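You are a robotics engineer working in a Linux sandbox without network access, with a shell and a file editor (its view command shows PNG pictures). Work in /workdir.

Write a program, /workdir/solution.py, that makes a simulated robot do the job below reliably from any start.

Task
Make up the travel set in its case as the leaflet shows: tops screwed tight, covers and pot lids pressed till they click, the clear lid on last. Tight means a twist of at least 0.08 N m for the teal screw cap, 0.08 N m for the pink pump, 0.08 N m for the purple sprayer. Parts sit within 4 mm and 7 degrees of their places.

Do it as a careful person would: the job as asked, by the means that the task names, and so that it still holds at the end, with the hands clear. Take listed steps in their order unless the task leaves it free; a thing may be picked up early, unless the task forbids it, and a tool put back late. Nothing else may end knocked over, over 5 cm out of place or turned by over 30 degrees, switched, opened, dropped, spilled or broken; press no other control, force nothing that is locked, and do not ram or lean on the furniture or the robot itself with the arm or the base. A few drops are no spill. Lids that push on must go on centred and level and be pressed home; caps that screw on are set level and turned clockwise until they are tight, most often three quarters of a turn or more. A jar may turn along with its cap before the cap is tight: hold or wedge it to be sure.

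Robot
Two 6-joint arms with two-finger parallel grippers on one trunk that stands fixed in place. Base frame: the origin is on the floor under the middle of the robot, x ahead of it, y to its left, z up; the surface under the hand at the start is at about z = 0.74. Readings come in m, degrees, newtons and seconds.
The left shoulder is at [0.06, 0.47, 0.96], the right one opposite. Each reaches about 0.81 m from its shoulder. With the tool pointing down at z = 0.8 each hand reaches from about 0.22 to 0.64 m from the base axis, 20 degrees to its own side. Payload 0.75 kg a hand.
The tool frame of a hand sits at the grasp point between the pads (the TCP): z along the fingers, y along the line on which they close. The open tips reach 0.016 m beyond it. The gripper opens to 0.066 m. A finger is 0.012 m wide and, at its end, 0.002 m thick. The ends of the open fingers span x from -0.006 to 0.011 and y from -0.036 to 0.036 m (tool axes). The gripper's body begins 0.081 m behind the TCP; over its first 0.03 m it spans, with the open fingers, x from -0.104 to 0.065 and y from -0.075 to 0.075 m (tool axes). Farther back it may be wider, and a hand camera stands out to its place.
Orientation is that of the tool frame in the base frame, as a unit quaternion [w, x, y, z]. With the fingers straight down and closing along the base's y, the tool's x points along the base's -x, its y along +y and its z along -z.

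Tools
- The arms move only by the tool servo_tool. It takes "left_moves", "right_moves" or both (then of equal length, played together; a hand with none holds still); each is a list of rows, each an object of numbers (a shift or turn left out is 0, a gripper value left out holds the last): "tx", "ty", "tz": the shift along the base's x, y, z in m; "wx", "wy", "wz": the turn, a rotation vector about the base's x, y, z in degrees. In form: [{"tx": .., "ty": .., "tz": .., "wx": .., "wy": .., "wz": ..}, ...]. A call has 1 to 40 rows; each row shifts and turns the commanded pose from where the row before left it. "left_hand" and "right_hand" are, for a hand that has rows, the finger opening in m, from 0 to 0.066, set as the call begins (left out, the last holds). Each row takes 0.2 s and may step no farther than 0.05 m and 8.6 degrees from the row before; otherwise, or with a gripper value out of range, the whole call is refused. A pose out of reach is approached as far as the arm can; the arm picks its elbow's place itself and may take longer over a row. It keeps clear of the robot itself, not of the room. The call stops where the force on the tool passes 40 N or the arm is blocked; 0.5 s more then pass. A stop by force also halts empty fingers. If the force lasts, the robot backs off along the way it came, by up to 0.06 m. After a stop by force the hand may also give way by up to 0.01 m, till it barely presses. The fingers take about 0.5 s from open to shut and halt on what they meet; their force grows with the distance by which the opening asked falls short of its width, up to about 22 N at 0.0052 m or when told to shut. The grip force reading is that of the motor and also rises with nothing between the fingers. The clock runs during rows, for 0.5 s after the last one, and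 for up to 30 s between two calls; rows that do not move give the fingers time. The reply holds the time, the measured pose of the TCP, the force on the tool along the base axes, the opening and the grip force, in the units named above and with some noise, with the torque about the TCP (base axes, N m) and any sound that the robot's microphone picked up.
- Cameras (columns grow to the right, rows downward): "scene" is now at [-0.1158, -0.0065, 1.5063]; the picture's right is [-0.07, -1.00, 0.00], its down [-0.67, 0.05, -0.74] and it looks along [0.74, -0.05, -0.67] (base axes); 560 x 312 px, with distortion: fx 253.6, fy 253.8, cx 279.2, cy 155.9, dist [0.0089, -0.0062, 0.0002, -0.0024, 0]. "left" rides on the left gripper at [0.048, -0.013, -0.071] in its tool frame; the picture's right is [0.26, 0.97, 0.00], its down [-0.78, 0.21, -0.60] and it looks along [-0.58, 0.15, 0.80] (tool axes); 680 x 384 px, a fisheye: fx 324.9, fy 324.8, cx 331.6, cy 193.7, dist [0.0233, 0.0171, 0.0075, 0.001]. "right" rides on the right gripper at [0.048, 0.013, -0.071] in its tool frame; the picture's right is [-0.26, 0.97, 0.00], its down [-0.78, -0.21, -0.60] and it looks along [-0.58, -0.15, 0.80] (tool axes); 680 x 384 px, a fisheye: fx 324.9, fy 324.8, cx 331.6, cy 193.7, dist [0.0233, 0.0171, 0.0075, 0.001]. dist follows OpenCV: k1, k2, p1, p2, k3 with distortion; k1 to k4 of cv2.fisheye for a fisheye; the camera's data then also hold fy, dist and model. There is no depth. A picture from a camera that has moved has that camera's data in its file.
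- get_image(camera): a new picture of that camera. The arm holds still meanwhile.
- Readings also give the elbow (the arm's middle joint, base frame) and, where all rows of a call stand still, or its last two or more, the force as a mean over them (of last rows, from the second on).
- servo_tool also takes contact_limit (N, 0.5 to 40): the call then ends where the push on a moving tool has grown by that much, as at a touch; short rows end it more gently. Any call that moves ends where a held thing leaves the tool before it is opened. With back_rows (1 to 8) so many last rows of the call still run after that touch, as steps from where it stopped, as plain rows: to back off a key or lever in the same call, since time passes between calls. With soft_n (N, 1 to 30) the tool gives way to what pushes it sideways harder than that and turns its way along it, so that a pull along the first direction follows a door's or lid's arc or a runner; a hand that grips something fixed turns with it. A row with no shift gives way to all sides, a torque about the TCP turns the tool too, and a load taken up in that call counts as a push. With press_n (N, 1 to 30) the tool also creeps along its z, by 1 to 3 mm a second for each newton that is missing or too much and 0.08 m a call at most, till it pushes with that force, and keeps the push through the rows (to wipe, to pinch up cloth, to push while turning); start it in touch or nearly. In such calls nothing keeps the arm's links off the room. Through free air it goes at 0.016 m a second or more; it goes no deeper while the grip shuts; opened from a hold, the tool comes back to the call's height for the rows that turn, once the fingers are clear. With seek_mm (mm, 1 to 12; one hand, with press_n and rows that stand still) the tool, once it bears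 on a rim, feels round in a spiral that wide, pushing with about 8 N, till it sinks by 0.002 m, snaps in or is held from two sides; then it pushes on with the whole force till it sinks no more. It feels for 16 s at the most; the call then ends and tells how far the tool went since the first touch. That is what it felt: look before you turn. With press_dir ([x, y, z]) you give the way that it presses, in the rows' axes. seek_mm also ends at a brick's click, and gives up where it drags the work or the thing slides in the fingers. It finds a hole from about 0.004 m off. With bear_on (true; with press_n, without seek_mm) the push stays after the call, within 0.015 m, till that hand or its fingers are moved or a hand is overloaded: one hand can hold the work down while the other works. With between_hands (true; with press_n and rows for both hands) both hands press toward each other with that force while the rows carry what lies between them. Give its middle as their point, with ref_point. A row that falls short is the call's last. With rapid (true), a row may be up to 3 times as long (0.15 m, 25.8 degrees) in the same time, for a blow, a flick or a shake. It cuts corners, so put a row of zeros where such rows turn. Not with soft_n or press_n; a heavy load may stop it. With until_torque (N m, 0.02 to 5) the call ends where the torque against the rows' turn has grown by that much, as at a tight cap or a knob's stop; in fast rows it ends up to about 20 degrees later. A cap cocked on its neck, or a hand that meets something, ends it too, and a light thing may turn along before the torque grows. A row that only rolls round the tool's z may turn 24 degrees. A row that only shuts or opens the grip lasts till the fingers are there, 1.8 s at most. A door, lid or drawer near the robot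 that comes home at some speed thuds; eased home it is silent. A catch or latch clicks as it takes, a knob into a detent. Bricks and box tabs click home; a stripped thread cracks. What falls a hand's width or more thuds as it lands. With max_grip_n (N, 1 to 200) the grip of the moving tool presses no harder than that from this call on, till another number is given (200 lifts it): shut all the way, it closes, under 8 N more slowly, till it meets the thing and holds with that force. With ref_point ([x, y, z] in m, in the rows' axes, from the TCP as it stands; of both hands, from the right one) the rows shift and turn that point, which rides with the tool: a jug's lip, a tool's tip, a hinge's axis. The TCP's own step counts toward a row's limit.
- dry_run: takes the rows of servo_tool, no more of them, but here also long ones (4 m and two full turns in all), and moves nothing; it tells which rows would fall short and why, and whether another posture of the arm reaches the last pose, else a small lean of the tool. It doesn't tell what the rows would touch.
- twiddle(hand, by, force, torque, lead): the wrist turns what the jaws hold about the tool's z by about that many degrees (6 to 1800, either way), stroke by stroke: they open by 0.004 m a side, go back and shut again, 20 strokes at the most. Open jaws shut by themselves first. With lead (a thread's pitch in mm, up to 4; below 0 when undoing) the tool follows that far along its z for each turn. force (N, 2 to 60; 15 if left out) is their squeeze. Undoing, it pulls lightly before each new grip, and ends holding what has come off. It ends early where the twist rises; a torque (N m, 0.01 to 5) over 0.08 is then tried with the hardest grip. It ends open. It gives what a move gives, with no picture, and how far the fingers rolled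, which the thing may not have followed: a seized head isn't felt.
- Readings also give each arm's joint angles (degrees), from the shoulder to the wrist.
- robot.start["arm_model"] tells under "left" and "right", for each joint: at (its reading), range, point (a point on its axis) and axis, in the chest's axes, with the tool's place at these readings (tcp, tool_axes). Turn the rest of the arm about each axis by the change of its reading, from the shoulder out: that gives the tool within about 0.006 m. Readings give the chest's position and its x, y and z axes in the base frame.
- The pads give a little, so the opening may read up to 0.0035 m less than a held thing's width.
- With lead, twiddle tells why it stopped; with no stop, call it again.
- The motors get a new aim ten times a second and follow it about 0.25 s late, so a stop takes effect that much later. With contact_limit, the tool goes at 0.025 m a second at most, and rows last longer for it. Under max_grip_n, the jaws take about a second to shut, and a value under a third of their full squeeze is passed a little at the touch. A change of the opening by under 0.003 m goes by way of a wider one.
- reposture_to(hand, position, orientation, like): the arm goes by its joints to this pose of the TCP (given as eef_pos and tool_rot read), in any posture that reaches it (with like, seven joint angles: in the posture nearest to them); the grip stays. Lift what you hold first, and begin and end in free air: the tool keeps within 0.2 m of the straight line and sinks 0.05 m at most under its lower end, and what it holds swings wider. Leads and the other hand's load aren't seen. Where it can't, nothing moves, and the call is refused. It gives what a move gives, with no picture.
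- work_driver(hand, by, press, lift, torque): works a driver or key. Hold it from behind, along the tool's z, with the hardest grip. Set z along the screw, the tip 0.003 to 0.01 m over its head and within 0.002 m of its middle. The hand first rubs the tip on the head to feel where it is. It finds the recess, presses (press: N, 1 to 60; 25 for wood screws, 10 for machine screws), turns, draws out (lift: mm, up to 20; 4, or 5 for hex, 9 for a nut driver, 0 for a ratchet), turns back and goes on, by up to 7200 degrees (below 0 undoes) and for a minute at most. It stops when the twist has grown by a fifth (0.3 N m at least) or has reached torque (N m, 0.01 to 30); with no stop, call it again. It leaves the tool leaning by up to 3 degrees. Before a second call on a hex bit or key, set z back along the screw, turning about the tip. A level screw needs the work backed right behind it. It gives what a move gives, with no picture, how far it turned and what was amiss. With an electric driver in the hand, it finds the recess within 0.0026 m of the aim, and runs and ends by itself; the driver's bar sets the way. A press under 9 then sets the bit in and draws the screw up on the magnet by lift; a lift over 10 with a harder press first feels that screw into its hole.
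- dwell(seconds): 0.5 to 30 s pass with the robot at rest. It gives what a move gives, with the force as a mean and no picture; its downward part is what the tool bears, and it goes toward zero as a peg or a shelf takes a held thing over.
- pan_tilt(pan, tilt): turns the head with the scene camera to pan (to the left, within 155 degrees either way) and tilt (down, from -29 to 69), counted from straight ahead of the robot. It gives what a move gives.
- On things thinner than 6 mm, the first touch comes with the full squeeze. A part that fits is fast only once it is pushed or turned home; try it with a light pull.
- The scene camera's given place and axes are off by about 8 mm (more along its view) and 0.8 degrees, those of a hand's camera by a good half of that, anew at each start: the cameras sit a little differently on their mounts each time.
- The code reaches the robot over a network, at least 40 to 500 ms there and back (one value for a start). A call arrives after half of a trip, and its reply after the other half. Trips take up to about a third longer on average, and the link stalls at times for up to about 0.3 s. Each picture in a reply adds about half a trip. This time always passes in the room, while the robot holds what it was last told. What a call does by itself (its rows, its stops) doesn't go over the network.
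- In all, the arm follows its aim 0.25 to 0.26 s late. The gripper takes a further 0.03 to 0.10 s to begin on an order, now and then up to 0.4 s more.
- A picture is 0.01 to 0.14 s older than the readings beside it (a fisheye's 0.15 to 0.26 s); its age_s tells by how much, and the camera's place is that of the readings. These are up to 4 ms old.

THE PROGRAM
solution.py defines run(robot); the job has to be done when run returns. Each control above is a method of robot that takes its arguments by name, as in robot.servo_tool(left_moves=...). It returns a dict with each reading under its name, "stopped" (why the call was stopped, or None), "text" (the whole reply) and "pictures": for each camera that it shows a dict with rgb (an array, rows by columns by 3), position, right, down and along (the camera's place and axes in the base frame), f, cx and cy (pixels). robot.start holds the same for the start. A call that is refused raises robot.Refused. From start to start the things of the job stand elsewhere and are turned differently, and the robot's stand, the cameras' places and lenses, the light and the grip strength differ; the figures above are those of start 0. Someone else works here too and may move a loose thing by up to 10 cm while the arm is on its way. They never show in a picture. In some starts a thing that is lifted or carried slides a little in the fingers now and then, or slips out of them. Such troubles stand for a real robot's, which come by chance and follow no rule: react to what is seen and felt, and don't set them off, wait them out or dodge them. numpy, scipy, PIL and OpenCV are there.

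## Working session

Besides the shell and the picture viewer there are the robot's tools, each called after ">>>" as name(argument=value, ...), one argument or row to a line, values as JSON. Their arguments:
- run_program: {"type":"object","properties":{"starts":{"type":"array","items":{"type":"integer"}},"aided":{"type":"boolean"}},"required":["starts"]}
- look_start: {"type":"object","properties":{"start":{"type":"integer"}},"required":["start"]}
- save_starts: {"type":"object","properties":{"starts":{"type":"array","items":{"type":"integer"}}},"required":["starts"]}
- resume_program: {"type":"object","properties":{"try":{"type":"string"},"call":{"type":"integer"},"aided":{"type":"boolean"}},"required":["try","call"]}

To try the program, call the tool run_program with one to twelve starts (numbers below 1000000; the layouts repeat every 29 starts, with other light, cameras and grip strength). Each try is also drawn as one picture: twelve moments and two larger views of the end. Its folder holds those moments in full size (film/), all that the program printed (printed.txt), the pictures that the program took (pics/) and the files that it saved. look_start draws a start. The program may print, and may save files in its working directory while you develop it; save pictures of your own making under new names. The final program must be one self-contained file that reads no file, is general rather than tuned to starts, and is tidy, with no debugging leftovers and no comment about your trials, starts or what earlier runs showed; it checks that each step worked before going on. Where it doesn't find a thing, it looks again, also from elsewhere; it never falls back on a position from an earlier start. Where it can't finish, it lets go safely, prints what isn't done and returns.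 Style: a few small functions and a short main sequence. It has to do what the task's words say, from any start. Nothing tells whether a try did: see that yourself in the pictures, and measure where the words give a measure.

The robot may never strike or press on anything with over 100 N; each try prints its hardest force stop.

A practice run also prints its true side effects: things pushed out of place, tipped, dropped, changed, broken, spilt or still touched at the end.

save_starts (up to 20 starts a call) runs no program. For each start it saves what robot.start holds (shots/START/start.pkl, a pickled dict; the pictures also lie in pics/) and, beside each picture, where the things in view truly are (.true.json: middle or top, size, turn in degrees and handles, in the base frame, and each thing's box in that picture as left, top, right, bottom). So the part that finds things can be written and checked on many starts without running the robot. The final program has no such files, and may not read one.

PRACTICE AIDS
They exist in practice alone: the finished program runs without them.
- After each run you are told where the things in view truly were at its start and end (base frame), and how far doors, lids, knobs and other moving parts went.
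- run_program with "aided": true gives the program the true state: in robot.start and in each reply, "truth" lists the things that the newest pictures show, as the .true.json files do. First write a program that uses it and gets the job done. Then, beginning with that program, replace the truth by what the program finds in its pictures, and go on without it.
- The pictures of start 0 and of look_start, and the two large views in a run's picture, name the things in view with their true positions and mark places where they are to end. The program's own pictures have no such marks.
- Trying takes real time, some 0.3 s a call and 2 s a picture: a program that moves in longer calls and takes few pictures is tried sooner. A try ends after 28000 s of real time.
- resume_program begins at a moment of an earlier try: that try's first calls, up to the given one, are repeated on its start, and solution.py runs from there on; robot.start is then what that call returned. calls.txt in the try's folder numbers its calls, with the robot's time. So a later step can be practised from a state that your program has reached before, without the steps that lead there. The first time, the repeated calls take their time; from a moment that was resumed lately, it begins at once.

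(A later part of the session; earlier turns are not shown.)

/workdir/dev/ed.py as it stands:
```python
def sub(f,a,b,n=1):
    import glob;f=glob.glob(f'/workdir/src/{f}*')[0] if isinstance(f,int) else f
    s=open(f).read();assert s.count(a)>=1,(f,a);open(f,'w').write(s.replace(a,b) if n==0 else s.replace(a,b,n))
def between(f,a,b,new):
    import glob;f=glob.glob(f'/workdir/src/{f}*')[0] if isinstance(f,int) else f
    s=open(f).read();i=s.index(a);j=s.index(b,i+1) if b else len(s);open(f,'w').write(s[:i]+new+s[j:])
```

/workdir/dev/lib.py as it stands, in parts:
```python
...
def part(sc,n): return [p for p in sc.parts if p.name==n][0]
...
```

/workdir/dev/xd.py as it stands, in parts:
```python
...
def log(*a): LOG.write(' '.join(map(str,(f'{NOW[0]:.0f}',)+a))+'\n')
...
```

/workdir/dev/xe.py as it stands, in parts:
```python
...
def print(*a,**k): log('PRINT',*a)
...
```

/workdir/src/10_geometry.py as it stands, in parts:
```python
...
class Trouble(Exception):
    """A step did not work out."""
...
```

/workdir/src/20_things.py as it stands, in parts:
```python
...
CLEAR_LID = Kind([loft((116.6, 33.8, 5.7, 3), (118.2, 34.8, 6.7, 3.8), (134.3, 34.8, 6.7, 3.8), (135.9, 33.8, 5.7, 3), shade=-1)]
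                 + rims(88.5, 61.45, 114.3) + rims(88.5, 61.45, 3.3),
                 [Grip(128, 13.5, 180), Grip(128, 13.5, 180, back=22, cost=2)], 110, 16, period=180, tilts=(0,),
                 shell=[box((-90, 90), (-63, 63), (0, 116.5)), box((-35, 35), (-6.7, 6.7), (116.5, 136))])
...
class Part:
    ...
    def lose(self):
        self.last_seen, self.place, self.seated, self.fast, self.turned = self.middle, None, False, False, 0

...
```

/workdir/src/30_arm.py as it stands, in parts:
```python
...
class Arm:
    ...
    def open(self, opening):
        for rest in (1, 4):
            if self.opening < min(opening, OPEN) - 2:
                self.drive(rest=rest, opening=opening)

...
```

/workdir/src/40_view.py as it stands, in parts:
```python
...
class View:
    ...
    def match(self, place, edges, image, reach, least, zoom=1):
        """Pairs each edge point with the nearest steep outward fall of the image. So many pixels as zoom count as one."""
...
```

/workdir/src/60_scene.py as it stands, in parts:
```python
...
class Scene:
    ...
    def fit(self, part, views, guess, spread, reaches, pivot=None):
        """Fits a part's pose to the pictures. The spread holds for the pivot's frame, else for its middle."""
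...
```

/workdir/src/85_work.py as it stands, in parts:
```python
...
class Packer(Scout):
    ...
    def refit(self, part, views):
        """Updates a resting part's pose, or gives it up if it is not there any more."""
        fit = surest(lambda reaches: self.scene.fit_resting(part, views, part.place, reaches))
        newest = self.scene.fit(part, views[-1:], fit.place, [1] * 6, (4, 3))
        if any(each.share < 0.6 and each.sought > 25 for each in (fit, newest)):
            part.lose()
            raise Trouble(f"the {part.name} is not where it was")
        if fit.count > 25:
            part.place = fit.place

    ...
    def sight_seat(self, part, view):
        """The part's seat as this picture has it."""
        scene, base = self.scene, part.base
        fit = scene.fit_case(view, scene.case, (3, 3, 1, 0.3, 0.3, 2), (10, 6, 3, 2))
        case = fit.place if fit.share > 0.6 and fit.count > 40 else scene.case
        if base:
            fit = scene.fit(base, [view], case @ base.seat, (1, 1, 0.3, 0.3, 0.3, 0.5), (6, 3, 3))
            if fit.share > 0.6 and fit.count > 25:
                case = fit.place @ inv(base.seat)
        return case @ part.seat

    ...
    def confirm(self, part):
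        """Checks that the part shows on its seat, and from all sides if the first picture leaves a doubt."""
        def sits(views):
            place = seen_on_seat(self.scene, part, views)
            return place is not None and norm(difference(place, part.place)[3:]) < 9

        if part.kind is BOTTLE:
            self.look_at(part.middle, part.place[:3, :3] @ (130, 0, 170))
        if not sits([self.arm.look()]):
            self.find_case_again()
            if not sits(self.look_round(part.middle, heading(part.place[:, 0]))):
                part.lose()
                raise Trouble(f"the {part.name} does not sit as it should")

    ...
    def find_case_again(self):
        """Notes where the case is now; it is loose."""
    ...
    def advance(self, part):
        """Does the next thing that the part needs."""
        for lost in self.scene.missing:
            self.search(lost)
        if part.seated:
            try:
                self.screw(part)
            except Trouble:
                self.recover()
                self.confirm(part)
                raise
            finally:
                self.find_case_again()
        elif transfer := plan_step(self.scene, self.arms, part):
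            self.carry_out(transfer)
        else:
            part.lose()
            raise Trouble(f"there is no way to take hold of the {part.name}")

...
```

>>> resume_program(
  try="049_start77",
  call=841,
  aided=true,
)

```text
start 77: the program ran to its end; ended at 1270 s after 61 calls; force stops 0; side effects: none; picture: runs/050_start77/film.png
truly, at the start (base frame, m): teal travel bottle middle [0.469, 0.453, 0.763], turned 3.0 degrees; pink travel bottle middle [0.314, 0.467, 0.782], turned -68.0 degrees; purple travel bottle middle [0.48, 0.146, 0.79], turned 106.0 degrees; yellow travel pot middle [0.347, 0.054, 0.768], turned -166.0 degrees; green travel pot middle [0.414, 0.225, 0.768], turned -176.0 degrees; clear case lid middle [0.525, 0.273, 0.816], turned -90.0 degrees; teal screw cap middle [0.363, -0.325, 0.757], turned 12.0 degrees; pink pump middle [0.301, -0.238, 0.76], turned 57.0 degrees; purple sprayer middle [0.48, -0.332, 0.765], turned -163.0 degrees; pink pump cover middle [0.433, -0.109, 0.762], turned 52.0 degrees; purple sprayer cover middle [0.32, -0.068, 0.762], turned 48.0 degrees; yellow pot lid middle [0.617, -0.319, 0.754], turned 11.0 degrees; green pot lid middle [0.488, -0.195, 0.756], turned -73.0 degrees; travel case middle [0.495, 0.018, 0.764], turned -90.0 degrees; brown felt board middle [0.455, 0.018, 0.771], turned -90.0 degrees; travel set leaflet middle [0.733, 0.149, 0.873], turned -92.0 degrees
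truly, at the end (base frame, m): teal travel bottle middle [0.522, 0.074, 0.796], turned -93.0 degrees; pink travel bottle middle [0.523, 0.019, 0.796], turned -90.0 degrees; purple travel bottle middle [0.522, -0.038, 0.796], turned -92.0 degrees; yellow travel pot middle [0.466, 0.05, 0.786], turned -180.0 degrees; green travel pot middle [0.466, -0.013, 0.786], turned 164.0 degrees; clear case lid middle [0.525, 0.273, 0.816], turned -90.0 degrees; teal screw cap middle [0.522, 0.074, 0.832], turned -106.0 degrees; pink pump middle [0.523, 0.019, 0.82], turned -176.0 degrees; purple sprayer middle [0.522, -0.038, 0.82], turned 145.0 degrees; pink pump cover middle [0.523, 0.019, 0.855], turned 22.0 degrees; purple sprayer cover middle [0.522, -0.038, 0.855], turned 80.0 degrees; yellow pot lid middle [0.466, 0.05, 0.805], turned -166.0 degrees; green pot lid middle [0.488, -0.195, 0.756], turned -73.0 degrees
truly, parts that move: pedal bin lid turns from 0 (shut) to 94 (open) degrees: -0 at the start, -0 to -0 on the way, -0 at the end
```

```bash
cd /workdir && d=$(ls runs | tail -1); echo $d; dev/L $d 0 9999 130 | head -70
```

```text
050_start77
0 == yellow pot lid call 841
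0 search 
0 look_round [330.8 29.9 758.5]
1179 take_stock cpu 10
1179 approach yellow pot lid L4 a-130 l44>40 c34 @350,228,t90
1205 refit #6 [0.8 -1 -2.4 -3.9 5.3 0] 1.00/107 ERR [-0.3 -2.3 -0.1] t180/180
1207 refit #7 [0.2 1 1 1.2 -1 -0] 1.00/107 ERR [0 -1.1 0.9] t178/180
1211 set_down 
1219 check_hold #8 [0.3 0.1 0.8 0 -0.3 -0] 0.97/76 w38.1 ERR [-0.3 -0.6 -0.9] t91/92
1226 == yellow pot lid call 867
1226 approach yellow pot lid L10 a50 l40>50 c12
1234 refit #10 [2.2 0.9 0.5 -0.4 0 1.6] 1.00/107 ERR [-0.2 -0.2 -0.3] t90/90
1236 refit #11 [0 -0.1 0 0 0 -0.4] 1.00/107 ERR [-0.3 -0.3 -0.3] t90/90
1247 check_hold #12 [-1 0.2 -0.2 -0.2 -0.4 0.2] 0.92/70 w38.8 ERR [0.3 -0.4 0.2] t1/1
1247 sight_seat [1 -0.9 -0.2 0 -0.1 -0.2] 0.97/115 0.98/79
1249 check_hold #13 [0.1 0.2 -0.2 -0.2 -0.1 0.2] 0.93/54 w38.8 ERR [0.5 -0.2 -0.5] t0/1
1249 sight_seat [0.6 -0.9 -0.3 0 -0.1 -0.1] 0.97/98 0.92/48
1260 sink True [0.2 0.6 1.6 0.1 0.1 -0.1]
1260 path 0.9,-2.4,4.6 0.2,-0.8,3.5 -0.6,1.1,1.8 0.4,-0.2,2.1 0.3,-0.3,1.1 -0.1,-0.1,-0.6 0.1,-0.0,-1.6 0.2,0.0,-2.5 0.2,-0.2,-3.3
1261 !! heard: snap
1261 press True [0.4 -0.2 -0.6]
1266 onseat yellow pot lid #14 0.98/64 [0.6 -0.1 -0.5 0.9 -1.6 0]
1266 == green pot lid call 901
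1266 == clear lid call 901
1266 PRINT The travel set is made up.
1270 end cpu 30
```

```bash
cd /workdir && python - <<'E'
import glob,re
R=[]
for f in sorted(glob.glob('runs/04[3579]*/log.txt')):
    for l in open(f):
        m=re.match(r'\d+ == (.*) call',l)
        if m:name=m[1]
        m=re.match(r'(\d+)\s+sight_seat \[.*\]\s+([\d.]+)/(\d+)',l)
        if m:R.append((float(m[2]),int(m[3]),name,f[5:16],m[1]))
print(len(R))
for r in sorted(R):
    if r[0]<0.7 and r[2]!='clear lid' and r[1]:print(r)
print(sum(r[1]==0 for r in R),sum(0<r[1]<=40 for r in R))
print(sorted((r[0],r[1]) for r in R if r[2]=='clear lid'))
E
sed -n 1,225p src/40_view.py
```

```text
2072
(0.5, 66, 'purple sprayer', '047_start76', '922')
(0.5, 67, 'purple sprayer', '047_start76', '905')
(0.5, 67, 'purple sprayer', '047_start76', '950')
(0.5, 69, 'purple sprayer', '047_start76', '876')
(0.51, 69, 'purple sprayer', '047_start76', '892')
(0.52, 68, 'purple sprayer', '047_start76', '936')
(0.52, 70, 'purple sprayer', '047_start76', '964')
(0.54, 73, 'purple sprayer', '047_start76', '977')
(0.56, 109, 'purple sprayer', '047_start76', '859')
(0.59, 17, 'purple cover', '047_start76', '1028')
(0.64, 71, 'green pot', '047_start76', '1142')
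(0.69, 34, 'teal screw cap', '045_start62', '326')
72 238
[(0.0, 0), (0.0, 0), (0.0, 0), (0.0, 0), (0.0, 0), (0.0, 0), (0.0, 0), (0.0, 0), (0.19, 39), (0.21, 45), (0.25, 36), (0.25, 39), (0.26, 53), (0.28, 55), (0.29, 48), (0.3, 49), (0.31, 41), (0.32, 47), (0.34, 54), (0.35, 51), (0.36, 30), (0.36, 56), (0.37, 54), (0.38, 57), (0.4, 45), (0.4, 66), (0.4, 100), (0.41, 35), (0.41, 60), (0.42, 54), (0.43, 57), (0.43, 67), (0.44, 48), (0.45, 70), (0.45, 71), (0.45, 87), (0.45, 132), (0.46, 70), (0.47, 74), (0.47, 96), (0.48, 66), (0.48, 67), (0.48, 78), (0.5, 132), (0.5, 134), (0.5, 136), (0.51, 83), (0.51, 130), (0.51, 131), (0.53, 78), (0.53, 96), (0.55, 113), (0.56, 162), (0.56, 180), (0.57, 120), (0.58, 80), (0.59, 83), (0.59, 86), (0.6, 46), (0.6, 93), (0.61, 44), (0.61, 83), (0.61, 91), (0.61, 97), (0.61, 125), (0.61, 167), (0.61, 172), (0.62, 90), (0.62, 93), (0.62, 97), (0.62, 126), (0.62, 184), (0.63, 89), (0.63, 99), (0.63, 144), (0.63, 179), (0.64, 98), (0.64, 101), (0.64, 133), (0.65, 70), (0.65, 103), (0.65, 107), (0.65, 175), (0.67, 89), (0.67, 98), (0.67, 138), (0.68, 102), (0.68, 151), (0.69, 181), (0.75, 102)]
# ---------------------------------------------------------------- pictures

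def camera_pose(picture):
    u, _, v = np.linalg.svd(np.c_[picture["right"], picture["down"], picture["along"]])
    matrix = pose(1000 * np.array(picture["position"]))
    matrix[:3, :3] = u @ v
    return matrix


def sample(image, pixels):
    return cv2.remap(image, pixels.astype(np.float32), None, cv2.INTER_LINEAR, borderMode=cv2.BORDER_REPLICATE)


def grown(mask, pixels):
    disc = cv2.getStructuringElement(cv2.MORPH_ELLIPSE, (2 * pixels + 1,) * 2)
    return cv2.dilate(mask.astype(np.uint8), disc) > 0


# Each colour's hue between the hues at which it has faded out, and its least saturation.
HUES = {"navy": (170, 224, 278, 0.13), "teal": (120, 180, 214, 0.13), "pink": (268, 336, 392, 0.085),
        "purple": (225, 256, 320, 0.1), "yellow": (36, 47, 100, 0.2), "green": (55, 104, 165, 0.13)}


class View:
    """A picture with its camera's pose and the pixels that are of no use."""

    def __init__(self, picture, camera, balance=1):
        self.raw, self.balance = np.asarray(picture["rgb"], np.uint8), balance
        self.camera, self.eye = camera, camera[:3, 3]
        self.fisheye = picture["model"] == "fisheye"
        self.focal = np.array([picture["f"], picture["fy"]])
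        self.centre = np.array([picture["cx"], picture["cy"]]) - 0.5
        self.distortion = np.array(picture["dist"], float)
        rows, columns = np.indices(self.raw.shape[:2])
        self.hidden = np.hypot(columns - self.centre[0], rows - self.centre[1]) > 1.11 * self.focal[0]
        self.hidden[:2] = self.hidden[-2:] = self.hidden[:, :2] = self.hidden[:, -2:] = True

    def project(self, points):
        local = (points - self.eye) @ self.camera[:3, :3]
        radius, k = norm(local[..., :2], axis=-1) + 1e-9, self.distortion
        if self.fisheye:
            a = np.arctan2(radius, local[..., 2])
            bent = a * (1 + a * a * (k[0] + a * a * (k[1] + a * a * (k[2] + a * a * k[3]))))
        else:
            a = np.minimum(radius / np.maximum(local[..., 2], 1), 2)
            bent = a * (1 + a * a * (k[0] + a * a * k[1]))
        return local[..., :2] * (bent / radius)[..., None] * self.focal + self.centre

    def rays(self, pixels):
        lens = cv2.fisheye if self.fisheye else cv2
        flat = ((np.reshape(pixels, (-1, 1, 2)) - self.centre) / self.focal).astype(float)
        flat = lens.undistortPoints(flat, np.eye(3), self.distortion)[:, 0]
        return unit(np.c_[flat, np.ones(len(flat))]) @ self.camera[:3, :3].T

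    def on_level(self, pixels, height):
        rays = self.rays(pixels)
        return self.eye + rays * (height - self.eye[2]) / np.minimum(rays[:, 2:], -1e-3)

    def cover(self, points, margin=0):
        """The pixels that a convex thing takes up."""
        mask = np.zeros(self.hidden.shape, np.uint8)
        corners = np.clip(self.project(points), -2000, 2000) * 16
        cv2.fillConvexPoly(mask, cv2.convexHull(corners.astype(np.int32)), 1, shift=4)
        return grown(mask, margin)

    def first_met(self, points, bodies):
        """At what share of their length the lines of sight to the points meet the first of the bodies (inf if never)."""
        shares, rays = np.full(len(points), np.inf), unit(points - self.eye)
        for place, solid in bodies:
            middle = carry(place, solid.middle) - self.eye
            if middle @ middle - (rays @ middle).max(initial=0) ** 2 < solid.radius ** 2:
                shares = np.minimum(shares, solid.met(local(place, self.eye), local(place, points), 0.5))
        return shares

    def shows(self, pixels):
        index = np.clip(np.round(pixels), 0, np.array(self.hidden.shape[::-1]) - 1).astype(int)
        return ~self.hidden[index[..., 1], index[..., 0]]

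    @property
    def rgb(self):
        return self.raw * np.float32(self.balance)

    @property
    @lru_cache(maxsize=6)
    def whiteness(self):
        return np.minimum.reduce(cv2.split(self.rgb))

    @property
    @lru_cache(maxsize=6)
    def brightness(self):
        return np.maximum.reduce(cv2.split(self.rgb))

    @lru_cache(maxsize=4)
    def tint(self, colour):
        """How much of the colour each pixel has."""
        low, hue, high = np.radians(HUES[colour][:3])
        shares = [np.sin(np.radians([0, 120, 240]) - end) / np.sin(hue - end) for end in (low, high)]
        return np.minimum(*cv2.split(cv2.transform(self.rgb, np.array(shares)))).clip(0)

    @lru_cache(maxsize=6)
    def purity(self, colour):
        """The tint with light and shade somewhat evened out."""
        return 120 * self.tint(colour) / (self.brightness + 60)

    def saturation(self, colour, points):
        pixels = self.project(points)[None]
        return sample(self.tint(colour), pixels)[0] / (sample(self.brightness, pixels)[0] + 5)

    def patches(self, colour):
        if colour == "navy":  # walls and table have its hue, but are not darker than what is round them
            around = cv2.morphologyEx(self.whiteness, cv2.MORPH_CLOSE, np.ones((71, 71)))
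            return (self.tint(colour) > HUES[colour][3] * self.brightness) & (self.whiteness < 0.75 * around)
        smooth = [cv2.GaussianBlur(image, (0, 0), 0.8) for image in (self.tint(colour), self.brightness)]
        return smooth[0] > HUES[colour][3] * (smooth[1] + 25)

    def contours(self, place, solids):
        """For each solid, those of its bounding edges that none of the others crosses."""
        eye = carry(inv(place), self.eye)
        for solid in solids:
            edges = solid.contour(eye, max(1.2, solid.radius / 20))
            for other in solids:
                edges = edges if other is solid else edges[np.isinf(other.met(eye, edges[:, 0], 0.7))]
            yield solid, edges

    def edge_pixels(self, place, edges):
        """Where edges (rows of point, tangent, outward) show, with their outward normals."""
        pixels, ahead, outside = (self.project(carry(place, edges[:, 0] + 0.1 * step))
                                  for step in (0, edges[:, 1], edges[:, 2]))
        normals = unit((ahead - pixels)[:, ::-1] * [1, -1])
        return pixels, normals * np.sign(np.sum((outside - pixels) * normals, axis=1))[:, None]

    def match(self, place, edges, image, reach, least, zoom=1):
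        """Pairs each edge point with the nearest steep outward fall of the image. So many pixels as zoom count as one."""
        (pixels, normals), reach = self.edge_pixels(place, edges), reach * zoom
        if not len(edges):
            return Matches(self, edges[:, 0], pixels, normals, 0)
        steps = np.arange(-reach - 2, reach + 2.1, 0.5)
        lines = pixels[:, None] + normals[:, None] * steps[:, None]
        along = normals[:, None, ::-1] * [1, -1]
        profile = sum(sample(image, lines + k * along) for k in (-1, 0, 1)) / 3
        fall = -2 * ndimage.gaussian_filter1d(profile, 1.5, axis=1, order=1)
        fall = fall if fall.ndim == 2 else norm(fall, axis=2)
        before, here, after, steps = fall[:, 3:-5], fall[:, 4:-4], fall[:, 5:-3], steps[4:-4]
        merit = here * (here >= before) * (here > after) * (here > least) * np.exp(-0.5 * (steps / reach) ** 2)
        merit *= self.shows(lines[:, 4:-4])
        best = np.arange(len(pixels)), merit.argmax(axis=1)
        bow = np.minimum(before[best] - 2 * here[best] + after[best], -1e-6)
        found = pixels + normals * (steps[best[1]] + 0.25 * (before[best] - after[best]) / bow)[:, None]
        shown = self.shows(pixels)
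        good = shown & (merit[best] > 0)
        return Matches(self, edges[good, 0], found[good], normals[good] / zoom, int(shown.sum()))


@dataclass
class Matches:
    view: View
    points: np.ndarray
    pixels: np.ndarray
    normals: np.ndarray
    sought: int

    def errors(self, place):
        return np.sum((self.view.project(carry(place, self.points)) - self.pixels) * self.normals, axis=1)


@dataclass
class Fit:
    place: np.ndarray
    sought: int  # edge points that should show
    count: int  # those that agree
    information: np.ndarray

    @property
    def share(self):
        return self.count / max(1, self.sought)


def fit_edges(find_matches, guess, spread, reaches, pivot=None, bleed=0.15):
    """Moves a pose about a pivot till its edges lie on those in the pictures, searching ever more narrowly."""
    pivot = pose(guess[:3, 3]) if pivot is None else pivot
    offset = inv(pivot) @ guess
    change = np.zeros(7)  # the last entry: how far all edges bleed outward, in pixels

    def moved(x):
        return pivot @ pose(x[:3], x[3:6]) @ offset

    def residual(x):
        place = moved(x)
        return np.concatenate([group.errors(place) for group in groups] + [[]]) + x[6]

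    for reach in reaches:
        groups = [group for group in find_matches(moved(change), reach) if group.sought]
        change, errors, information = solve(residual, np.r_[spread, bleed], change, max(0.4, reach / 4), 3)
    count = int(np.sum(np.abs(errors) < max(0.9, 0.45 * reaches[-1])))
    return Fit(moved(change), sum(group.sought for group in groups), count, information[:6, :6])


def surest(attempt):
    """The fit of a narrow search, unless that is poor and a wider one convinces."""
    best = attempt((4, 3, 3))
    for reaches in ((9, 5, 3, 3), (18, 10, 6, 3, 3)):
        if best.share < 0.9 and (wider := attempt(reaches)).share > max(0.75, best.share):
            best = wider
    return best


def rough_fit(view, guess, edges, image, reach):
    """Slides, turns and scales the edges' picture to where it fits best; gives that pose."""
    slope = np.stack(np.gradient(cv2.GaussianBlur(image, (0, 0), 2.5))[::-1], axis=-1)
    slope *= (~view.hidden / (norm(slope, axis=2) + 4))[..., None]
    pixels, normals = view.edge_pixels(guess, edges)
    middle, limit = pixels.mean(axis=0), np.array(image.shape[::-1]) - 1
    shifts = np.mgrid[-reach:reach + 1:3, -reach:reach + 1:3].reshape(2, -1).T
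    trials = []
    for angle, size in itertools.product((-6, -3, 0, 3, 6), (0.92, 0.96, 1, 1.04, 1.08)):
        shape = (pixels - middle) @ spin(angle)[:2, :2] * size + middle
        index = np.clip(np.round(shape).astype(int) + shifts[:, None], 0, limit)
        scores = -np.einsum("spk,pk->s", slope[index[..., 1], index[..., 0]], normals)
        trials.append((scores.max(), shape + shifts[scores.argmax()]))
    best = max(trials, key=first)[1]
    change = solve(lambda x: (view.project(carry(nudged(guess, x), edges[:, 0])) - best).ravel() / 10,
                   (30, 30, 30, 3, 3, 3))[0]
    return nudged(guess, change)
```

```bash
cd /workdir && python - <<'E'
exec(open('dev/ed.py').read())
sub(85,'''        case = fit.place if fit.share > 0.6 and fit.count > 40 else scene.case
''','''        if fit.share < 0.4 and fit.sought > 60 and part.kind is not CLEAR_LID:  # that blurs what is behind it
            raise Trouble("the case is not where it was")
        case = fit.place if fit.share > 0.6 and fit.count > 40 else scene.case
''')
sub(85,'''                    part.lose()
                self.find_case_again()
            raise
''','''                    part.lose()
            raise
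''')
sub(85,'''            finally:
                self.find_case_again()
''','')
sub(85,'''        for lost in self.scene.missing:
''','''        self.find_case_again()
        for lost in self.scene.missing:
''')
E
dev/mk 1 && echo ok
```

```text
ok
```

>>> run_program(
  starts=[88,89,90,91,92,94,95,96,97,98,99,112],
  aided=true,
)

```text
start 88: the program ran to its end; ended at 1360 s after 986 calls; force stops 0; side effects: none; picture: runs/051_start88/film.png
truly, at the start (base frame, m): teal travel bottle middle [0.312, 0.193, 0.79], turned -43.0 degrees; pink travel bottle middle [0.332, 0.396, 0.79], turned -73.0 degrees; purple travel bottle middle [0.694, 0.281, 0.757], turned 7.0 degrees; yellow travel pot middle [0.378, -0.203, 0.768], turned 96.0 degrees; green travel pot middle [0.327, 0.273, 0.768], turned -18.0 degrees; clear case lid middle [0.447, 0.435, 0.814], turned -101.0 degrees; teal screw cap middle [0.318, 0.126, 0.757], turned 96.0 degrees; pink pump middle [0.653, -0.12, 0.752], turned 36.0 degrees; purple sprayer middle [0.642, -0.22, 0.758], turned -155.0 degrees; pink pump cover middle [0.597, -0.294, 0.762], turned -152.0 degrees; purple sprayer cover middle [0.438, -0.109, 0.762], turned -176.0 degrees; yellow pot lid middle [0.344, 0.03, 0.756], turned 173.0 degrees; green pot lid middle [0.455, -0.378, 0.752], turned -100.0 degrees; travel case middle [0.495, 0.018, 0.764], turned -90.0 degrees; brown felt board middle [0.455, 0.018, 0.771], turned -90.0 degrees; pink t-shirt middle [0.734, -0.506, 0.781], its own corners (two of the hem, then the upper outer ends) [[0.815, -0.51, 0.745], [0.729, -0.529, 0.746], [0.713, -0.424, 0.755], [0.792, -0.565, 0.75]], the middle of its top edge [0.639, -0.453, 0.746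], 16% lying open
truly, at the end (base frame, m): teal travel bottle middle [0.525, 0.075, 0.796], turned -96.0 degrees; pink travel bottle middle [0.52, 0.019, 0.796], turned -95.0 degrees; purple travel bottle middle [0.516, -0.037, 0.796], turned -95.0 degrees; yellow travel pot middle [0.466, 0.055, 0.786], turned 171.0 degrees; green travel pot middle [0.462, -0.008, 0.786], turned 64.0 degrees; clear case lid middle [0.494, 0.02, 0.832], turned 85.0 degrees; teal screw cap middle [0.525, 0.075, 0.832], turned 10.0 degrees; pink pump middle [0.52, 0.019, 0.82], turned 118.0 degrees; purple sprayer middle [0.516, -0.037, 0.82], turned -2.0 degrees; pink pump cover middle [0.52, 0.019, 0.855], turned -94.0 degrees; purple sprayer cover middle [0.516, -0.037, 0.855], turned 129.0 degrees; yellow pot lid middle [0.466, 0.055, 0.805], turned -50.0 degrees; green pot lid middle [0.462, -0.008, 0.805], turned 19.0 degrees
truly, parts that move: pedal bin lid turns from 0 (shut) to 94 (open) degrees: -0 at the start, -0 to -0 on the way, -0 at the end

start 89: the program ran to its end; ended at 1365 s after 931 calls; force stops 0; side effects: none; picture: runs/051_start89/film.png
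truly, at the start (base frame, m): teal travel bottle middle [0.512, 0.153, 0.79], turned 135.0 degrees; pink travel bottle middle [0.304, 0.386, 0.79], turned -89.0 degrees; purple travel bottle middle [0.316, 0.163, 0.79], turned 141.0 degrees; yellow travel pot middle [0.33, -0.02, 0.768], turned 93.0 degrees; green travel pot middle [0.366, -0.077, 0.768], turned -171.0 degrees; clear case lid middle [0.481, 0.287, 0.816], turned 177.0 degrees; teal screw cap middle [0.306, 0.105, 0.757], turned -178.0 degrees; pink pump middle [0.397, -0.003, 0.76], turned -10.0 degrees; purple sprayer middle [0.411, -0.347, 0.76], turned -137.0 degrees; pink pump cover middle [0.576, -0.179, 0.762], turned 35.0 degrees; purple sprayer cover middle [0.379, -0.188, 0.762], turned -110.0 degrees; yellow pot lid middle [0.635, -0.261, 0.748], turned -56.0 degrees; green pot lid middle [0.331, -0.337, 0.756], turned 97.0 degrees; travel case middle [0.495, 0.018, 0.764], turned -90.0 degrees; brown felt board middle [0.455, 0.018, 0.771], turned -90.0 degrees
truly, at the end (base frame, m): teal travel bottle middle [0.525, 0.073, 0.796], turned -92.0 degrees; pink travel bottle middle [0.525, 0.017, 0.796], turned -91.0 degrees; purple travel bottle middle [0.524, -0.039, 0.796], turned -92.0 degrees; yellow travel pot middle [0.47, 0.049, 0.786], turned 69.0 degrees; green travel pot middle [0.468, -0.013, 0.786], turned 132.0 degrees; clear case lid middle [0.497, 0.018, 0.832], turned 89.0 degrees; teal screw cap middle [0.525, 0.073, 0.832], turned 60.0 degrees; pink pump middle [0.525, 0.017, 0.82], turned 178.0 degrees; purple sprayer middle [0.524, -0.039, 0.82], turned -179.0 degrees; pink pump cover middle [0.525, 0.017, 0.855], turned 132.0 degrees; purple sprayer cover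 middle [0.524, -0.039, 0.855], turned -178.0 degrees; yellow pot lid middle [0.47, 0.049, 0.805], turned -9.0 degrees; green pot lid middle [0.468, -0.013, 0.805], turned 34.0 degrees
truly, parts that move: pedal bin lid turns from 0 (shut) to 94 (open) degrees: -0 at the start, -0 to -0 on the way, -0 at the end

start 90: the program ran to its end; ended at 1481 s after 928 calls; force stops 0; side effects: none; picture: runs/051_start90/film.png
truly, at the start (base frame, m): teal travel bottle middle [0.413, 0.334, 0.79], turned -165.0 degrees; pink travel bottle middle [0.471, 0.388, 0.79], turned -118.0 degrees; purple travel bottle middle [0.493, 0.146, 0.79], turned 79.0 degrees; yellow travel pot middle [0.517, -0.131, 0.768], turned -139.0 degrees; green travel pot middle [0.368, -0.068, 0.768], turned 177.0 degrees; clear case lid middle [0.585, 0.338, 0.814], turned 92.0 degrees; teal screw cap middle [0.434, 0.151, 0.757], turned 130.0 degrees; pink pump middle [0.383, -0.294, 0.76], turned 8.0 degrees; purple sprayer middle [0.305, -0.298, 0.76], turned 179.0 degrees; pink pump cover middle [0.338, 0.033, 0.762], turned 109.0 degrees; purple sprayer cover middle [0.324, -0.141, 0.762], turned -94.0 degrees; yellow pot lid middle [0.372, -0.22, 0.756], turned -95.0 degrees; green pot lid middle [0.377, 0.149, 0.756], turned 35.0 degrees; brown felt board middle [0.455, 0.018, 0.771], turned -90.0 degrees; travel case middle [0.495, 0.018, 0.764], turned -90.0 degrees
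truly, at the end (base frame, m): teal travel bottle middle [0.521, 0.072, 0.796], turned -91.0 degrees; pink travel bottle middle [0.52, 0.016, 0.796], turned -92.0 degrees; purple travel bottle middle [0.52, -0.039, 0.796], turned -92.0 degrees; yellow travel pot middle [0.465, 0.049, 0.786], turned -176.0 degrees; green travel pot middle [0.463, -0.015, 0.786], turned 166.0 degrees; clear case lid middle [0.494, 0.017, 0.832], turned 89.0 degrees; teal screw cap middle [0.521, 0.072, 0.832], turned -166.0 degrees; pink pump middle [0.52, 0.016, 0.82], turned 165.0 degrees; purple sprayer middle [0.52, -0.039, 0.82], turned 179.0 degrees; pink pump cover middle [0.52, 0.016, 0.855], turned 46.0 degrees; purple sprayer cover middle [0.52, -0.039, 0.855], turned -146.0 degrees; yellow pot lid middle [0.465, 0.049, 0.805], turned 20.0 degrees; green pot lid middle [0.463, -0.015, 0.805], turned 113.0 degrees

start 91: the program ran to its end; ended at 1263 s after 902 calls; force stops 0; side effects: none; picture: runs/051_start91/film.png
truly, at the start (base frame, m): teal travel bottle middle [0.419, 0.263, 0.79], turned 172.0 degrees; pink travel bottle middle [0.327, 0.484, 0.79], turned -179.0 degrees; purple travel bottle middle [0.336, 0.557, 0.782], turned -143.0 degrees; yellow travel pot middle [0.351, -0.068, 0.768], turned -37.0 degrees; green travel pot middle [0.383, 0.006, 0.768], turned -109.0 degrees; clear case lid middle [0.514, 0.426, 0.816], turned 68.0 degrees; teal screw cap middle [0.382, 0.077, 0.757], turned 46.0 degrees; pink pump middle [0.548, -0.328, 0.753], turned 30.0 degrees; purple sprayer middle [0.322, -0.263, 0.761], turned -21.0 degrees; pink pump cover middle [0.411, -0.1, 0.762], turned -105.0 degrees; purple sprayer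 cover middle [0.32, -0.208, 0.762], turned 21.0 degrees; yellow pot lid middle [0.512, -0.194, 0.756], turned -16.0 degrees; green pot lid middle [0.521, -0.26, 0.756], turned 27.0 degrees; travel case middle [0.495, 0.118, 0.764], turned -90.0 degrees; brown felt board middle [0.455, 0.118, 0.771], turned -90.0 degrees
truly, at the end (base frame, m): teal travel bottle middle [0.521, 0.174, 0.796], turned -92.0 degrees; pink travel bottle middle [0.522, 0.118, 0.796], turned -91.0 degrees; purple travel bottle middle [0.523, 0.062, 0.796], turned -90.0 degrees; green travel pot middle [0.467, 0.084, 0.786], turned 21.0 degrees; clear case lid middle [0.495, 0.117, 0.832], turned 91.0 degrees; teal screw cap middle [0.521, 0.174, 0.832], turned -103.0 degrees; pink pump middle [0.522, 0.118, 0.82], turned 92.0 degrees; purple sprayer middle [0.523, 0.062, 0.82], turned 172.0 degrees; pink pump cover middle [0.522, 0.118, 0.855], turned -86.0 degrees; purple sprayer cover middle [0.523, 0.062, 0.855], turned -41.0 degrees; yellow pot lid middle [0.466, 0.148, 0.805], turned -92.0 degrees; green pot lid middle [0.467, 0.084, 0.805], turned 73.0 degrees
truly, parts that move: pedal bin lid turns from 0 (shut) to 94 (open) degrees: -0 at the start, -0 to -0 on the way, -0 at the end

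start 92: the program ran to its end; ended at 1319 s after 927 calls; force stops 0; side effects: none; picture: runs/051_start92/film.png
truly, at the start (base frame, m): teal travel bottle middle [0.531, 0.146, 0.79], turned -91.0 degrees; pink travel bottle middle [0.311, 0.336, 0.79], turned 175.0 degrees; purple travel bottle middle [0.358, 0.433, 0.782], turned 7.0 degrees; yellow travel pot middle [0.572, 0.226, 0.768], turned 162.0 degrees; green travel pot middle [0.393, 0.295, 0.768], turned -72.0 degrees; clear case lid middle [0.521, 0.372, 0.816], turned -69.0 degrees; teal screw cap middle [0.399, -0.032, 0.757], turned 151.0 degrees; pink pump middle [0.328, -0.118, 0.76], turned 130.0 degrees; purple sprayer middle [0.596, -0.044, 0.76], turned 40.0 degrees; pink pump cover middle [0.31, -0.281, 0.762], turned 171.0 degrees; purple sprayer cover middle [0.434, -0.238, 0.762], turned 13.0 degrees; yellow pot lid middle [0.554, -0.354, 0.756], turned -85.0 degrees; green pot lid middle [0.309, -0.051, 0.756], turned 63.0 degrees; brown felt board middle [0.455, 0.018, 0.771], turned -90.0 degrees; travel case middle [0.495, 0.018, 0.764], turned -90.0 degrees
truly, at the end (base frame, m): teal travel bottle middle [0.522, 0.072, 0.796], turned -92.0 degrees; pink travel bottle middle [0.521, 0.016, 0.796], turned -92.0 degrees; purple travel bottle middle [0.52, -0.04, 0.796], turned -93.0 degrees; yellow travel pot middle [0.465, 0.048, 0.786], turned 98.0 degrees; green travel pot middle [0.464, -0.016, 0.786], turned -110.0 degrees; clear case lid middle [0.494, 0.017, 0.832], turned -91.0 degrees; teal screw cap middle [0.522, 0.072, 0.832], turned 136.0 degrees; pink pump middle [0.521, 0.016, 0.82], turned 172.0 degrees; purple sprayer middle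 [0.52, -0.04, 0.82], turned -121.0 degrees; pink pump cover middle [0.521, 0.016, 0.855], turned 97.0 degrees; purple sprayer cover middle [0.52, -0.04, 0.855], turned 81.0 degrees; yellow pot lid middle [0.465, 0.048, 0.805], turned -99.0 degrees; green pot lid middle [0.464, -0.016, 0.805], turned -19.0 degrees
truly, parts that move: pedal bin lid turns from 0 (shut) to 94 (open) degrees: -0 at the start, -0 to -0 on the way, -0 at the end

start 94: the program ran to its end; ended at 1376 s after 912 calls; force stops 0; side effects: none; picture: runs/051_start94/film.png
truly, at the start (base frame, m): teal travel bottle middle [0.426, 0.298, 0.79], turned 117.0 degrees; pink travel bottle middle [0.404, 0.437, 0.79], turned 14.0 degrees; purple travel bottle middle [0.351, 0.156, 0.79], turned -45.0 degrees; yellow travel pot middle [0.384, 0.231, 0.768], turned -95.0 degrees; green travel pot middle [0.343, -0.004, 0.768], turned 150.0 degrees; clear case lid middle [0.58, 0.492, 0.816], turned -150.0 degrees; pink pump middle [0.603, -0.182, 0.76], turned -19.0 degrees; purple sprayer middle [0.36, 0.085, 0.76], turned -22.0 degrees; pink pump cover middle [0.499, 0.024, 0.762], turned -37.0 degrees; purple sprayer cover middle [0.395, -0.076, 0.762], turned 144.0 degrees; yellow pot lid middle [0.449, -0.247, 0.748], turned 157.0 degrees; green pot lid middle [0.418, -0.174, 0.756], turned 46.0 degrees; travel case middle [0.495, 0.168, 0.764], turned -90.0 degrees; brown felt board middle [0.455, 0.168, 0.771], turned -90.0 degrees
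truly, at the end (base frame, m): teal travel bottle middle [0.521, 0.224, 0.796], turned -92.0 degrees; pink travel bottle middle [0.522, 0.168, 0.796], turned -90.0 degrees; purple travel bottle middle [0.52, 0.112, 0.796], turned -93.0 degrees; yellow travel pot middle [0.466, 0.201, 0.786], turned -48.0 degrees; green travel pot middle [0.465, 0.137, 0.786], turned 127.0 degrees; clear case lid middle [0.494, 0.169, 0.832], turned 89.0 degrees; teal screw cap middle [0.521, 0.224, 0.832], turned -1.0 degrees; pink pump middle [0.522, 0.168, 0.82], turned 15.0 degrees; purple sprayer middle [0.52, 0.112, 0.82], turned 119.0 degrees; pink pump cover middle [0.522, 0.168, 0.855], turned -120.0 degrees; purple sprayer cover middle [0.52, 0.112, 0.855], turned -156.0 degrees; yellow pot lid middle [0.466, 0.201, 0.805], turned 76.0 degrees; green pot lid middle [0.465, 0.137, 0.805], turned -177.0 degrees; travel case middle [0.494, 0.169, 0.764], turned -91.0 degrees

start 95: the program ran to its end; ended at 1642 s after 994 calls; force stops 0; side effects: none; picture: runs/051_start95/film.png
truly, at the start (base frame, m): teal travel bottle middle [0.408, 0.312, 0.79], turned 11.0 degrees; pink travel bottle middle [0.363, 0.03, 0.79], turned 101.0 degrees; purple travel bottle middle [0.5, 0.454, 0.757], turned -102.0 degrees; yellow travel pot middle [0.594, 0.148, 0.768], turned -91.0 degrees; green travel pot middle [0.311, -0.101, 0.768], turned 1.0 degrees; clear case lid middle [0.525, 0.273, 0.816], turned -90.0 degrees; teal screw cap middle [0.507, -0.193, 0.757], turned 161.0 degrees; pink pump middle [0.635, -0.034, 0.753], turned -160.0 degrees; purple sprayer middle [0.388, -0.167, 0.76], turned 29.0 degrees; pink pump cover middle [0.275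, -0.012, 0.753], turned -87.0 degrees; purple sprayer cover middle [0.332, -0.308, 0.762], turned -48.0 degrees; yellow pot lid middle [0.505, -0.264, 0.756], turned -131.0 degrees; green pot lid middle [0.614, -0.183, 0.755], turned -76.0 degrees; travel case middle [0.495, 0.018, 0.764], turned -90.0 degrees; brown felt board middle [0.455, 0.018, 0.771], turned -90.0 degrees; travel set leaflet middle [0.755, 0.139, 0.873], turned -92.0 degrees
truly, at the end (base frame, m): teal travel bottle middle [0.521, 0.074, 0.796], turned -92.0 degrees; pink travel bottle middle [0.52, 0.018, 0.796], turned -93.0 degrees; purple travel bottle middle [0.519, -0.039, 0.796], turned -91.0 degrees; yellow travel pot middle [0.465, 0.051, 0.786], turned -119.0 degrees; green travel pot middle [0.464, -0.013, 0.786], turned 71.0 degrees; clear case lid middle [0.494, 0.018, 0.832], turned -91.0 degrees; teal screw cap middle [0.521, 0.074, 0.832], turned -122.0 degrees; pink pump middle [0.52, 0.018, 0.82], turned -36.0 degrees; purple sprayer middle [0.519, -0.039, 0.82], turned 89.0 degrees; pink pump cover middle [0.52, 0.018, 0.855], turned 78.0 degrees; purple sprayer cover middle [0.519, -0.039, 0.855], turned -92.0 degrees; yellow pot lid middle [0.465, 0.051, 0.805], turned -61.0 degrees; green pot lid middle [0.464, -0.013, 0.805], turned -91.0 degrees
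truly, parts that move: pedal bin lid turns from 0 (shut) to 94 (open) degrees: -0 at the start, -0 to -0 on the way, -0 at the end

start 96: the program ran to its end; ended at 1252 s after 881 calls; force stops 0; side effects: none; picture: runs/051_start96/film.png
truly, at the start (base frame, m): teal travel bottle middle [0.347, 0.284, 0.79], turned 19.0 degrees; pink travel bottle middle [0.308, 0.474, 0.79], turned 58.0 degrees; purple travel bottle middle [0.308, 0.536, 0.782], turned 2.0 degrees; yellow travel pot middle [0.332, 0.165, 0.768], turned 95.0 degrees; green travel pot middle [0.316, 0.016, 0.768], turned 175.0 degrees; clear case lid middle [0.515, 0.456, 0.816], turned 63.0 degrees; teal screw cap middle [0.431, -0.122, 0.757], turned 17.0 degrees; purple sprayer middle [0.471, -0.184, 0.76], turned 165.0 degrees; pink pump cover middle [0.504, -0.286, 0.753], turned 5.0 degrees; purple sprayer cover middle [0.446, -0.001, 0.762], turned -177.0 degrees; yellow pot lid middle [0.588, -0.056, 0.756], turned -9.0 degrees; green pot lid middle [0.58, -0.252, 0.756], turned 154.0 degrees; brown felt board middle [0.455, 0.118, 0.771], turned -90.0 degrees; travel case middle [0.495, 0.118, 0.764], turned -90.0 degrees
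truly, at the end (base frame, m): teal travel bottle middle [0.522, 0.174, 0.796], turned -92.0 degrees; pink travel bottle middle [0.522, 0.118, 0.796], turned -92.0 degrees; purple travel bottle middle [0.523, 0.062, 0.796], turned -91.0 degrees; green travel pot middle [0.466, 0.086, 0.786], turned 120.0 degrees; clear case lid middle [0.496, 0.117, 0.832], turned -90.0 degrees; teal screw cap middle [0.522, 0.174, 0.832], turned 10.0 degrees; pink pump middle [0.522, 0.118, 0.82], turned 131.0 degrees; purple sprayer middle [0.523, 0.062, 0.82], turned 102.0 degrees; pink pump cover middle [0.522, 0.118, 0.855], turned 136.0 degrees; purple sprayer cover middle [0.523, 0.062, 0.855], turned -120.0 degrees; yellow pot lid middle [0.467, 0.15, 0.805], turned 41.0 degrees; green pot lid middle [0.466, 0.086, 0.805], turned 162.0 degrees
truly, parts that move: pedal bin lid turns from 0 (shut) to 94 (open) degrees: -0 at the start, -0 to -0 on the way, -0 at the end

start 97: the program ran to its end; ended at 1372 s after 950 calls; force stops 0; side effects: none; picture: runs/051_start97/film.png
truly, at the start (base frame, m): teal travel bottle middle [0.431, 0.17, 0.79], turned -78.0 degrees; pink travel bottle middle [0.355, 0.482, 0.782], turned -14.0 degrees; purple travel bottle middle [0.443, 0.223, 0.79], turned -175.0 degrees; yellow travel pot middle [0.541, 0.155, 0.768], turned 136.0 degrees; green travel pot middle [0.305, -0.129, 0.768], turned 0.0 degrees; clear case lid middle [0.511, 0.404, 0.816], turned 77.0 degrees; teal screw cap middle [0.444, -0.402, 0.749], turned -9.0 degrees; pink pump middle [0.605, 0.006, 0.76], turned -168.0 degrees; purple sprayer middle [0.452, -0.189, 0.76], turned -27.0 degrees; pink pump cover middle [0.639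, -0.144, 0.753], turned 99.0 degrees; purple sprayer cover middle [0.552, -0.15, 0.762], turned 161.0 degrees; yellow pot lid middle [0.502, -0.308, 0.756], turned 38.0 degrees; green pot lid middle [0.581, -0.371, 0.754], turned 121.0 degrees; travel case middle [0.495, 0.018, 0.764], turned -90.0 degrees; brown felt board middle [0.455, 0.018, 0.771], turned -90.0 degrees
truly, at the end (base frame, m): teal travel bottle middle [0.52, 0.076, 0.796], turned -92.0 degrees; pink travel bottle middle [0.521, 0.02, 0.796], turned -90.0 degrees; purple travel bottle middle [0.521, -0.036, 0.796], turned -90.0 degrees; yellow travel pot middle [0.465, 0.051, 0.786], turned -163.0 degrees; green travel pot middle [0.466, -0.013, 0.786], turned 52.0 degrees; clear case lid middle [0.493, 0.019, 0.832], turned -90.0 degrees; teal screw cap middle [0.52, 0.076, 0.832], turned 129.0 degrees; pink pump middle [0.521, 0.02, 0.82], turned 106.0 degrees; purple sprayer middle [0.521, -0.036, 0.82], turned 177.0 degrees; pink pump cover middle [0.521, 0.02, 0.855], turned 31.0 degrees; purple sprayer cover middle [0.521, -0.036, 0.855], turned -161.0 degrees; yellow pot lid middle [0.465, 0.051, 0.805], turned 109.0 degrees; green pot lid middle [0.466, -0.013, 0.805], turned 144.0 degrees
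truly, parts that move: pedal bin lid turns from 0 (shut) to 94 (open) degrees: -0 at the start, -0 to -0 on the way, -0 at the end

start 98: the program ran to its end; ended at 1656 s after 969 calls; force stops 0; side effects: none; picture: runs/051_start98/film.png
truly, at the start (base frame, m): teal travel bottle middle [0.385, 0.193, 0.79], turned -99.0 degrees; pink travel bottle middle [0.316, 0.37, 0.79], turned -103.0 degrees; purple travel bottle middle [0.426, 0.597, 0.782], turned -116.0 degrees; yellow travel pot middle [0.534, -0.028, 0.768], turned -75.0 degrees; green travel pot middle [0.499, -0.093, 0.768], turned 34.0 degrees; clear case lid middle [0.501, 0.366, 0.816], turned -34.0 degrees; teal screw cap middle [0.36, 0.031, 0.757], turned 113.0 degrees; pink pump middle [0.43, -0.055, 0.76], turned -24.0 degrees; purple sprayer middle [0.443, -0.124, 0.76], turned 109.0 degrees; pink pump cover middle [0.335, -0.032, 0.762], turned -74.0 degrees; purple sprayer cover middle [0.317, -0.243, 0.762], turned -164.0 degrees; yellow pot lid middle [0.724, -0.202, 0.748], turned -5.0 degrees; green pot lid middle [0.473, -0.224, 0.756], turned 173.0 degrees; travel case middle [0.495, 0.118, 0.764], turned -90.0 degrees; brown felt board middle [0.455, 0.118, 0.771], turned -90.0 degrees
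truly, at the end (base frame, m): teal travel bottle middle [0.521, 0.174, 0.796], turned -93.0 degrees; pink travel bottle middle [0.522, 0.118, 0.796], turned -91.0 degrees; purple travel bottle middle [0.522, 0.063, 0.796], turned -92.0 degrees; green travel pot middle [0.466, 0.087, 0.786], turned 91.0 degrees; clear case lid middle [0.494, 0.118, 0.832], turned 89.0 degrees; teal screw cap middle [0.521, 0.174, 0.832], turned -79.0 degrees; pink pump middle [0.522, 0.118, 0.82], turned 121.0 degrees; purple sprayer middle [0.522, 0.063, 0.82], turned 116.0 degrees; pink pump cover middle [0.522, 0.118, 0.855], turned 3.0 degrees; purple sprayer cover middle [0.522, 0.063, 0.855], turned -60.0 degrees; yellow pot lid middle [0.466, 0.151, 0.805], turned 115.0 degrees; green pot lid middle [0.466, 0.087, 0.805], turned -121.0 degrees
truly, parts that move: pedal bin lid turns from 0 (shut) to 94 (open) degrees: -0 at the start, -0 to -0 on the way, -0 at the end

start 99: the program ran to its end; ended at 1292 s after 870 calls; force stops 0; side effects: none; picture: runs/051_start99/film.png
truly, at the start (base frame, m): teal travel bottle middle [0.348, 0.134, 0.79], turned 28.0 degrees; pink travel bottle middle [0.318, 0.353, 0.79], turned 28.0 degrees; purple travel bottle middle [0.357, -0.032, 0.79], turned -169.0 degrees; yellow travel pot middle [0.389, 0.307, 0.768], turned 41.0 degrees; green travel pot middle [0.315, 0.253, 0.768], turned 127.0 degrees; clear case lid middle [0.547, 0.312, 0.816], turned -80.0 degrees; teal screw cap middle [0.314, -0.346, 0.757], turned 103.0 degrees; pink pump middle [0.286, -0.117, 0.757], turned 17.0 degrees; purple sprayer middle [0.402, -0.107, 0.76], turned -110.0 degrees; pink pump cover middle [0.549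, -0.181, 0.762], turned 114.0 degrees; purple sprayer cover middle [0.314, -0.203, 0.762], turned 117.0 degrees; yellow pot lid middle [0.727, -0.33, 0.748], turned -17.0 degrees; green pot lid middle [0.482, -0.333, 0.756], turned 31.0 degrees; travel case middle [0.495, 0.018, 0.764], turned -90.0 degrees; brown felt board middle [0.455, 0.018, 0.771], turned -90.0 degrees; travel set leaflet middle [0.743, -0.029, 0.873], turned -94.0 degrees
truly, at the end (base frame, m): teal travel bottle middle [0.522, 0.071, 0.796], turned -92.0 degrees; pink travel bottle middle [0.521, 0.016, 0.796], turned -91.0 degrees; purple travel bottle middle [0.52, -0.041, 0.796], turned -92.0 degrees; yellow travel pot middle [0.466, 0.049, 0.786], turned 87.0 degrees; green travel pot middle [0.464, -0.016, 0.786], turned 77.0 degrees; clear case lid middle [0.493, 0.017, 0.832], turned -91.0 degrees; teal screw cap middle [0.522, 0.071, 0.832], turned 69.0 degrees; pink pump middle [0.521, 0.016, 0.82], turned 54.0 degrees; purple sprayer middle [0.52, -0.041, 0.82], turned 88.0 degrees; pink pump cover middle [0.521, 0.016, 0.855], turned -141.0 degrees; purple sprayer cover middle [0.52, -0.041, 0.855], turned 173.0 degrees; yellow pot lid middle [0.466, 0.049, 0.805], turned 17.0 degrees; green pot lid middle [0.464, -0.016, 0.805], turned -3.0 degrees
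truly, parts that move: pedal bin lid turns from 0 (shut) to 94 (open) degrees: -0 at the start, -0 to -0 on the way, -0 at the end

start 112: the program ran to its end; ended at 1536 s after 1056 calls; force stops 0; side effects: none; picture: runs/051_start112/film.png
truly, at the start (base frame, m): teal travel bottle middle [0.561, 0.144, 0.79], turned -82.0 degrees; pink travel bottle middle [0.459, 0.251, 0.79], turned -107.0 degrees; purple travel bottle middle [0.342, 0.44, 0.757], turned 18.0 degrees; yellow travel pot middle [0.651, 0.139, 0.768], turned -94.0 degrees; green travel pot middle [0.352, 0.034, 0.768], turned -171.0 degrees; clear case lid middle [0.653, 0.332, 0.816], turned 168.0 degrees; teal screw cap middle [0.496, -0.32, 0.757], turned -77.0 degrees; pink pump middle [0.574, -0.407, 0.758], turned 69.0 degrees; purple sprayer middle [0.398, -0.041, 0.76], turned -147.0 degrees; pink pump cover middle [0.546, -0.113, 0.762], turned -107.0 degrees; purple sprayer cover middle [0.369, -0.36, 0.762], turned 38.0 degrees; yellow pot lid middle [0.531, -0.241, 0.756], turned 125.0 degrees; green pot lid middle [0.463, -0.138, 0.756], turned -72.0 degrees; travel case middle [0.545, 0.018, 0.764], turned -90.0 degrees; brown felt board middle [0.505, 0.018, 0.771], turned -90.0 degrees
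truly, at the end (base frame, m): teal travel bottle middle [0.569, 0.086, 0.796], turned -87.0 degrees; pink travel bottle middle [0.573, 0.031, 0.796], turned -86.0 degrees; purple travel bottle middle [0.577, -0.026, 0.796], turned -87.0 degrees; yellow travel pot middle [0.515, 0.059, 0.786], turned -67.0 degrees; green travel pot middle [0.518, -0.005, 0.786], turned 117.0 degrees; clear case lid middle [0.545, 0.029, 0.832], turned 93.0 degrees; teal screw cap middle [0.569, 0.086, 0.832], turned 27.0 degrees; pink pump middle [0.573, 0.031, 0.82], turned 97.0 degrees; purple sprayer middle [0.577, -0.026, 0.82], turned 79.0 degrees; pink pump cover middle [0.573, 0.031, 0.855], turned -172.0 degrees; purple sprayer cover middle [0.577, -0.026, 0.855], turned 154.0 degrees; yellow pot lid middle [0.515, 0.059, 0.805], turned -160.0 degrees; green pot lid middle [0.518, -0.005, 0.805], turned -119.0 degrees
truly, parts that move: pedal bin lid turns from 0 (shut) to 94 (open) degrees: -0 at the start, -0 to -0 on the way, -0 at the end
```

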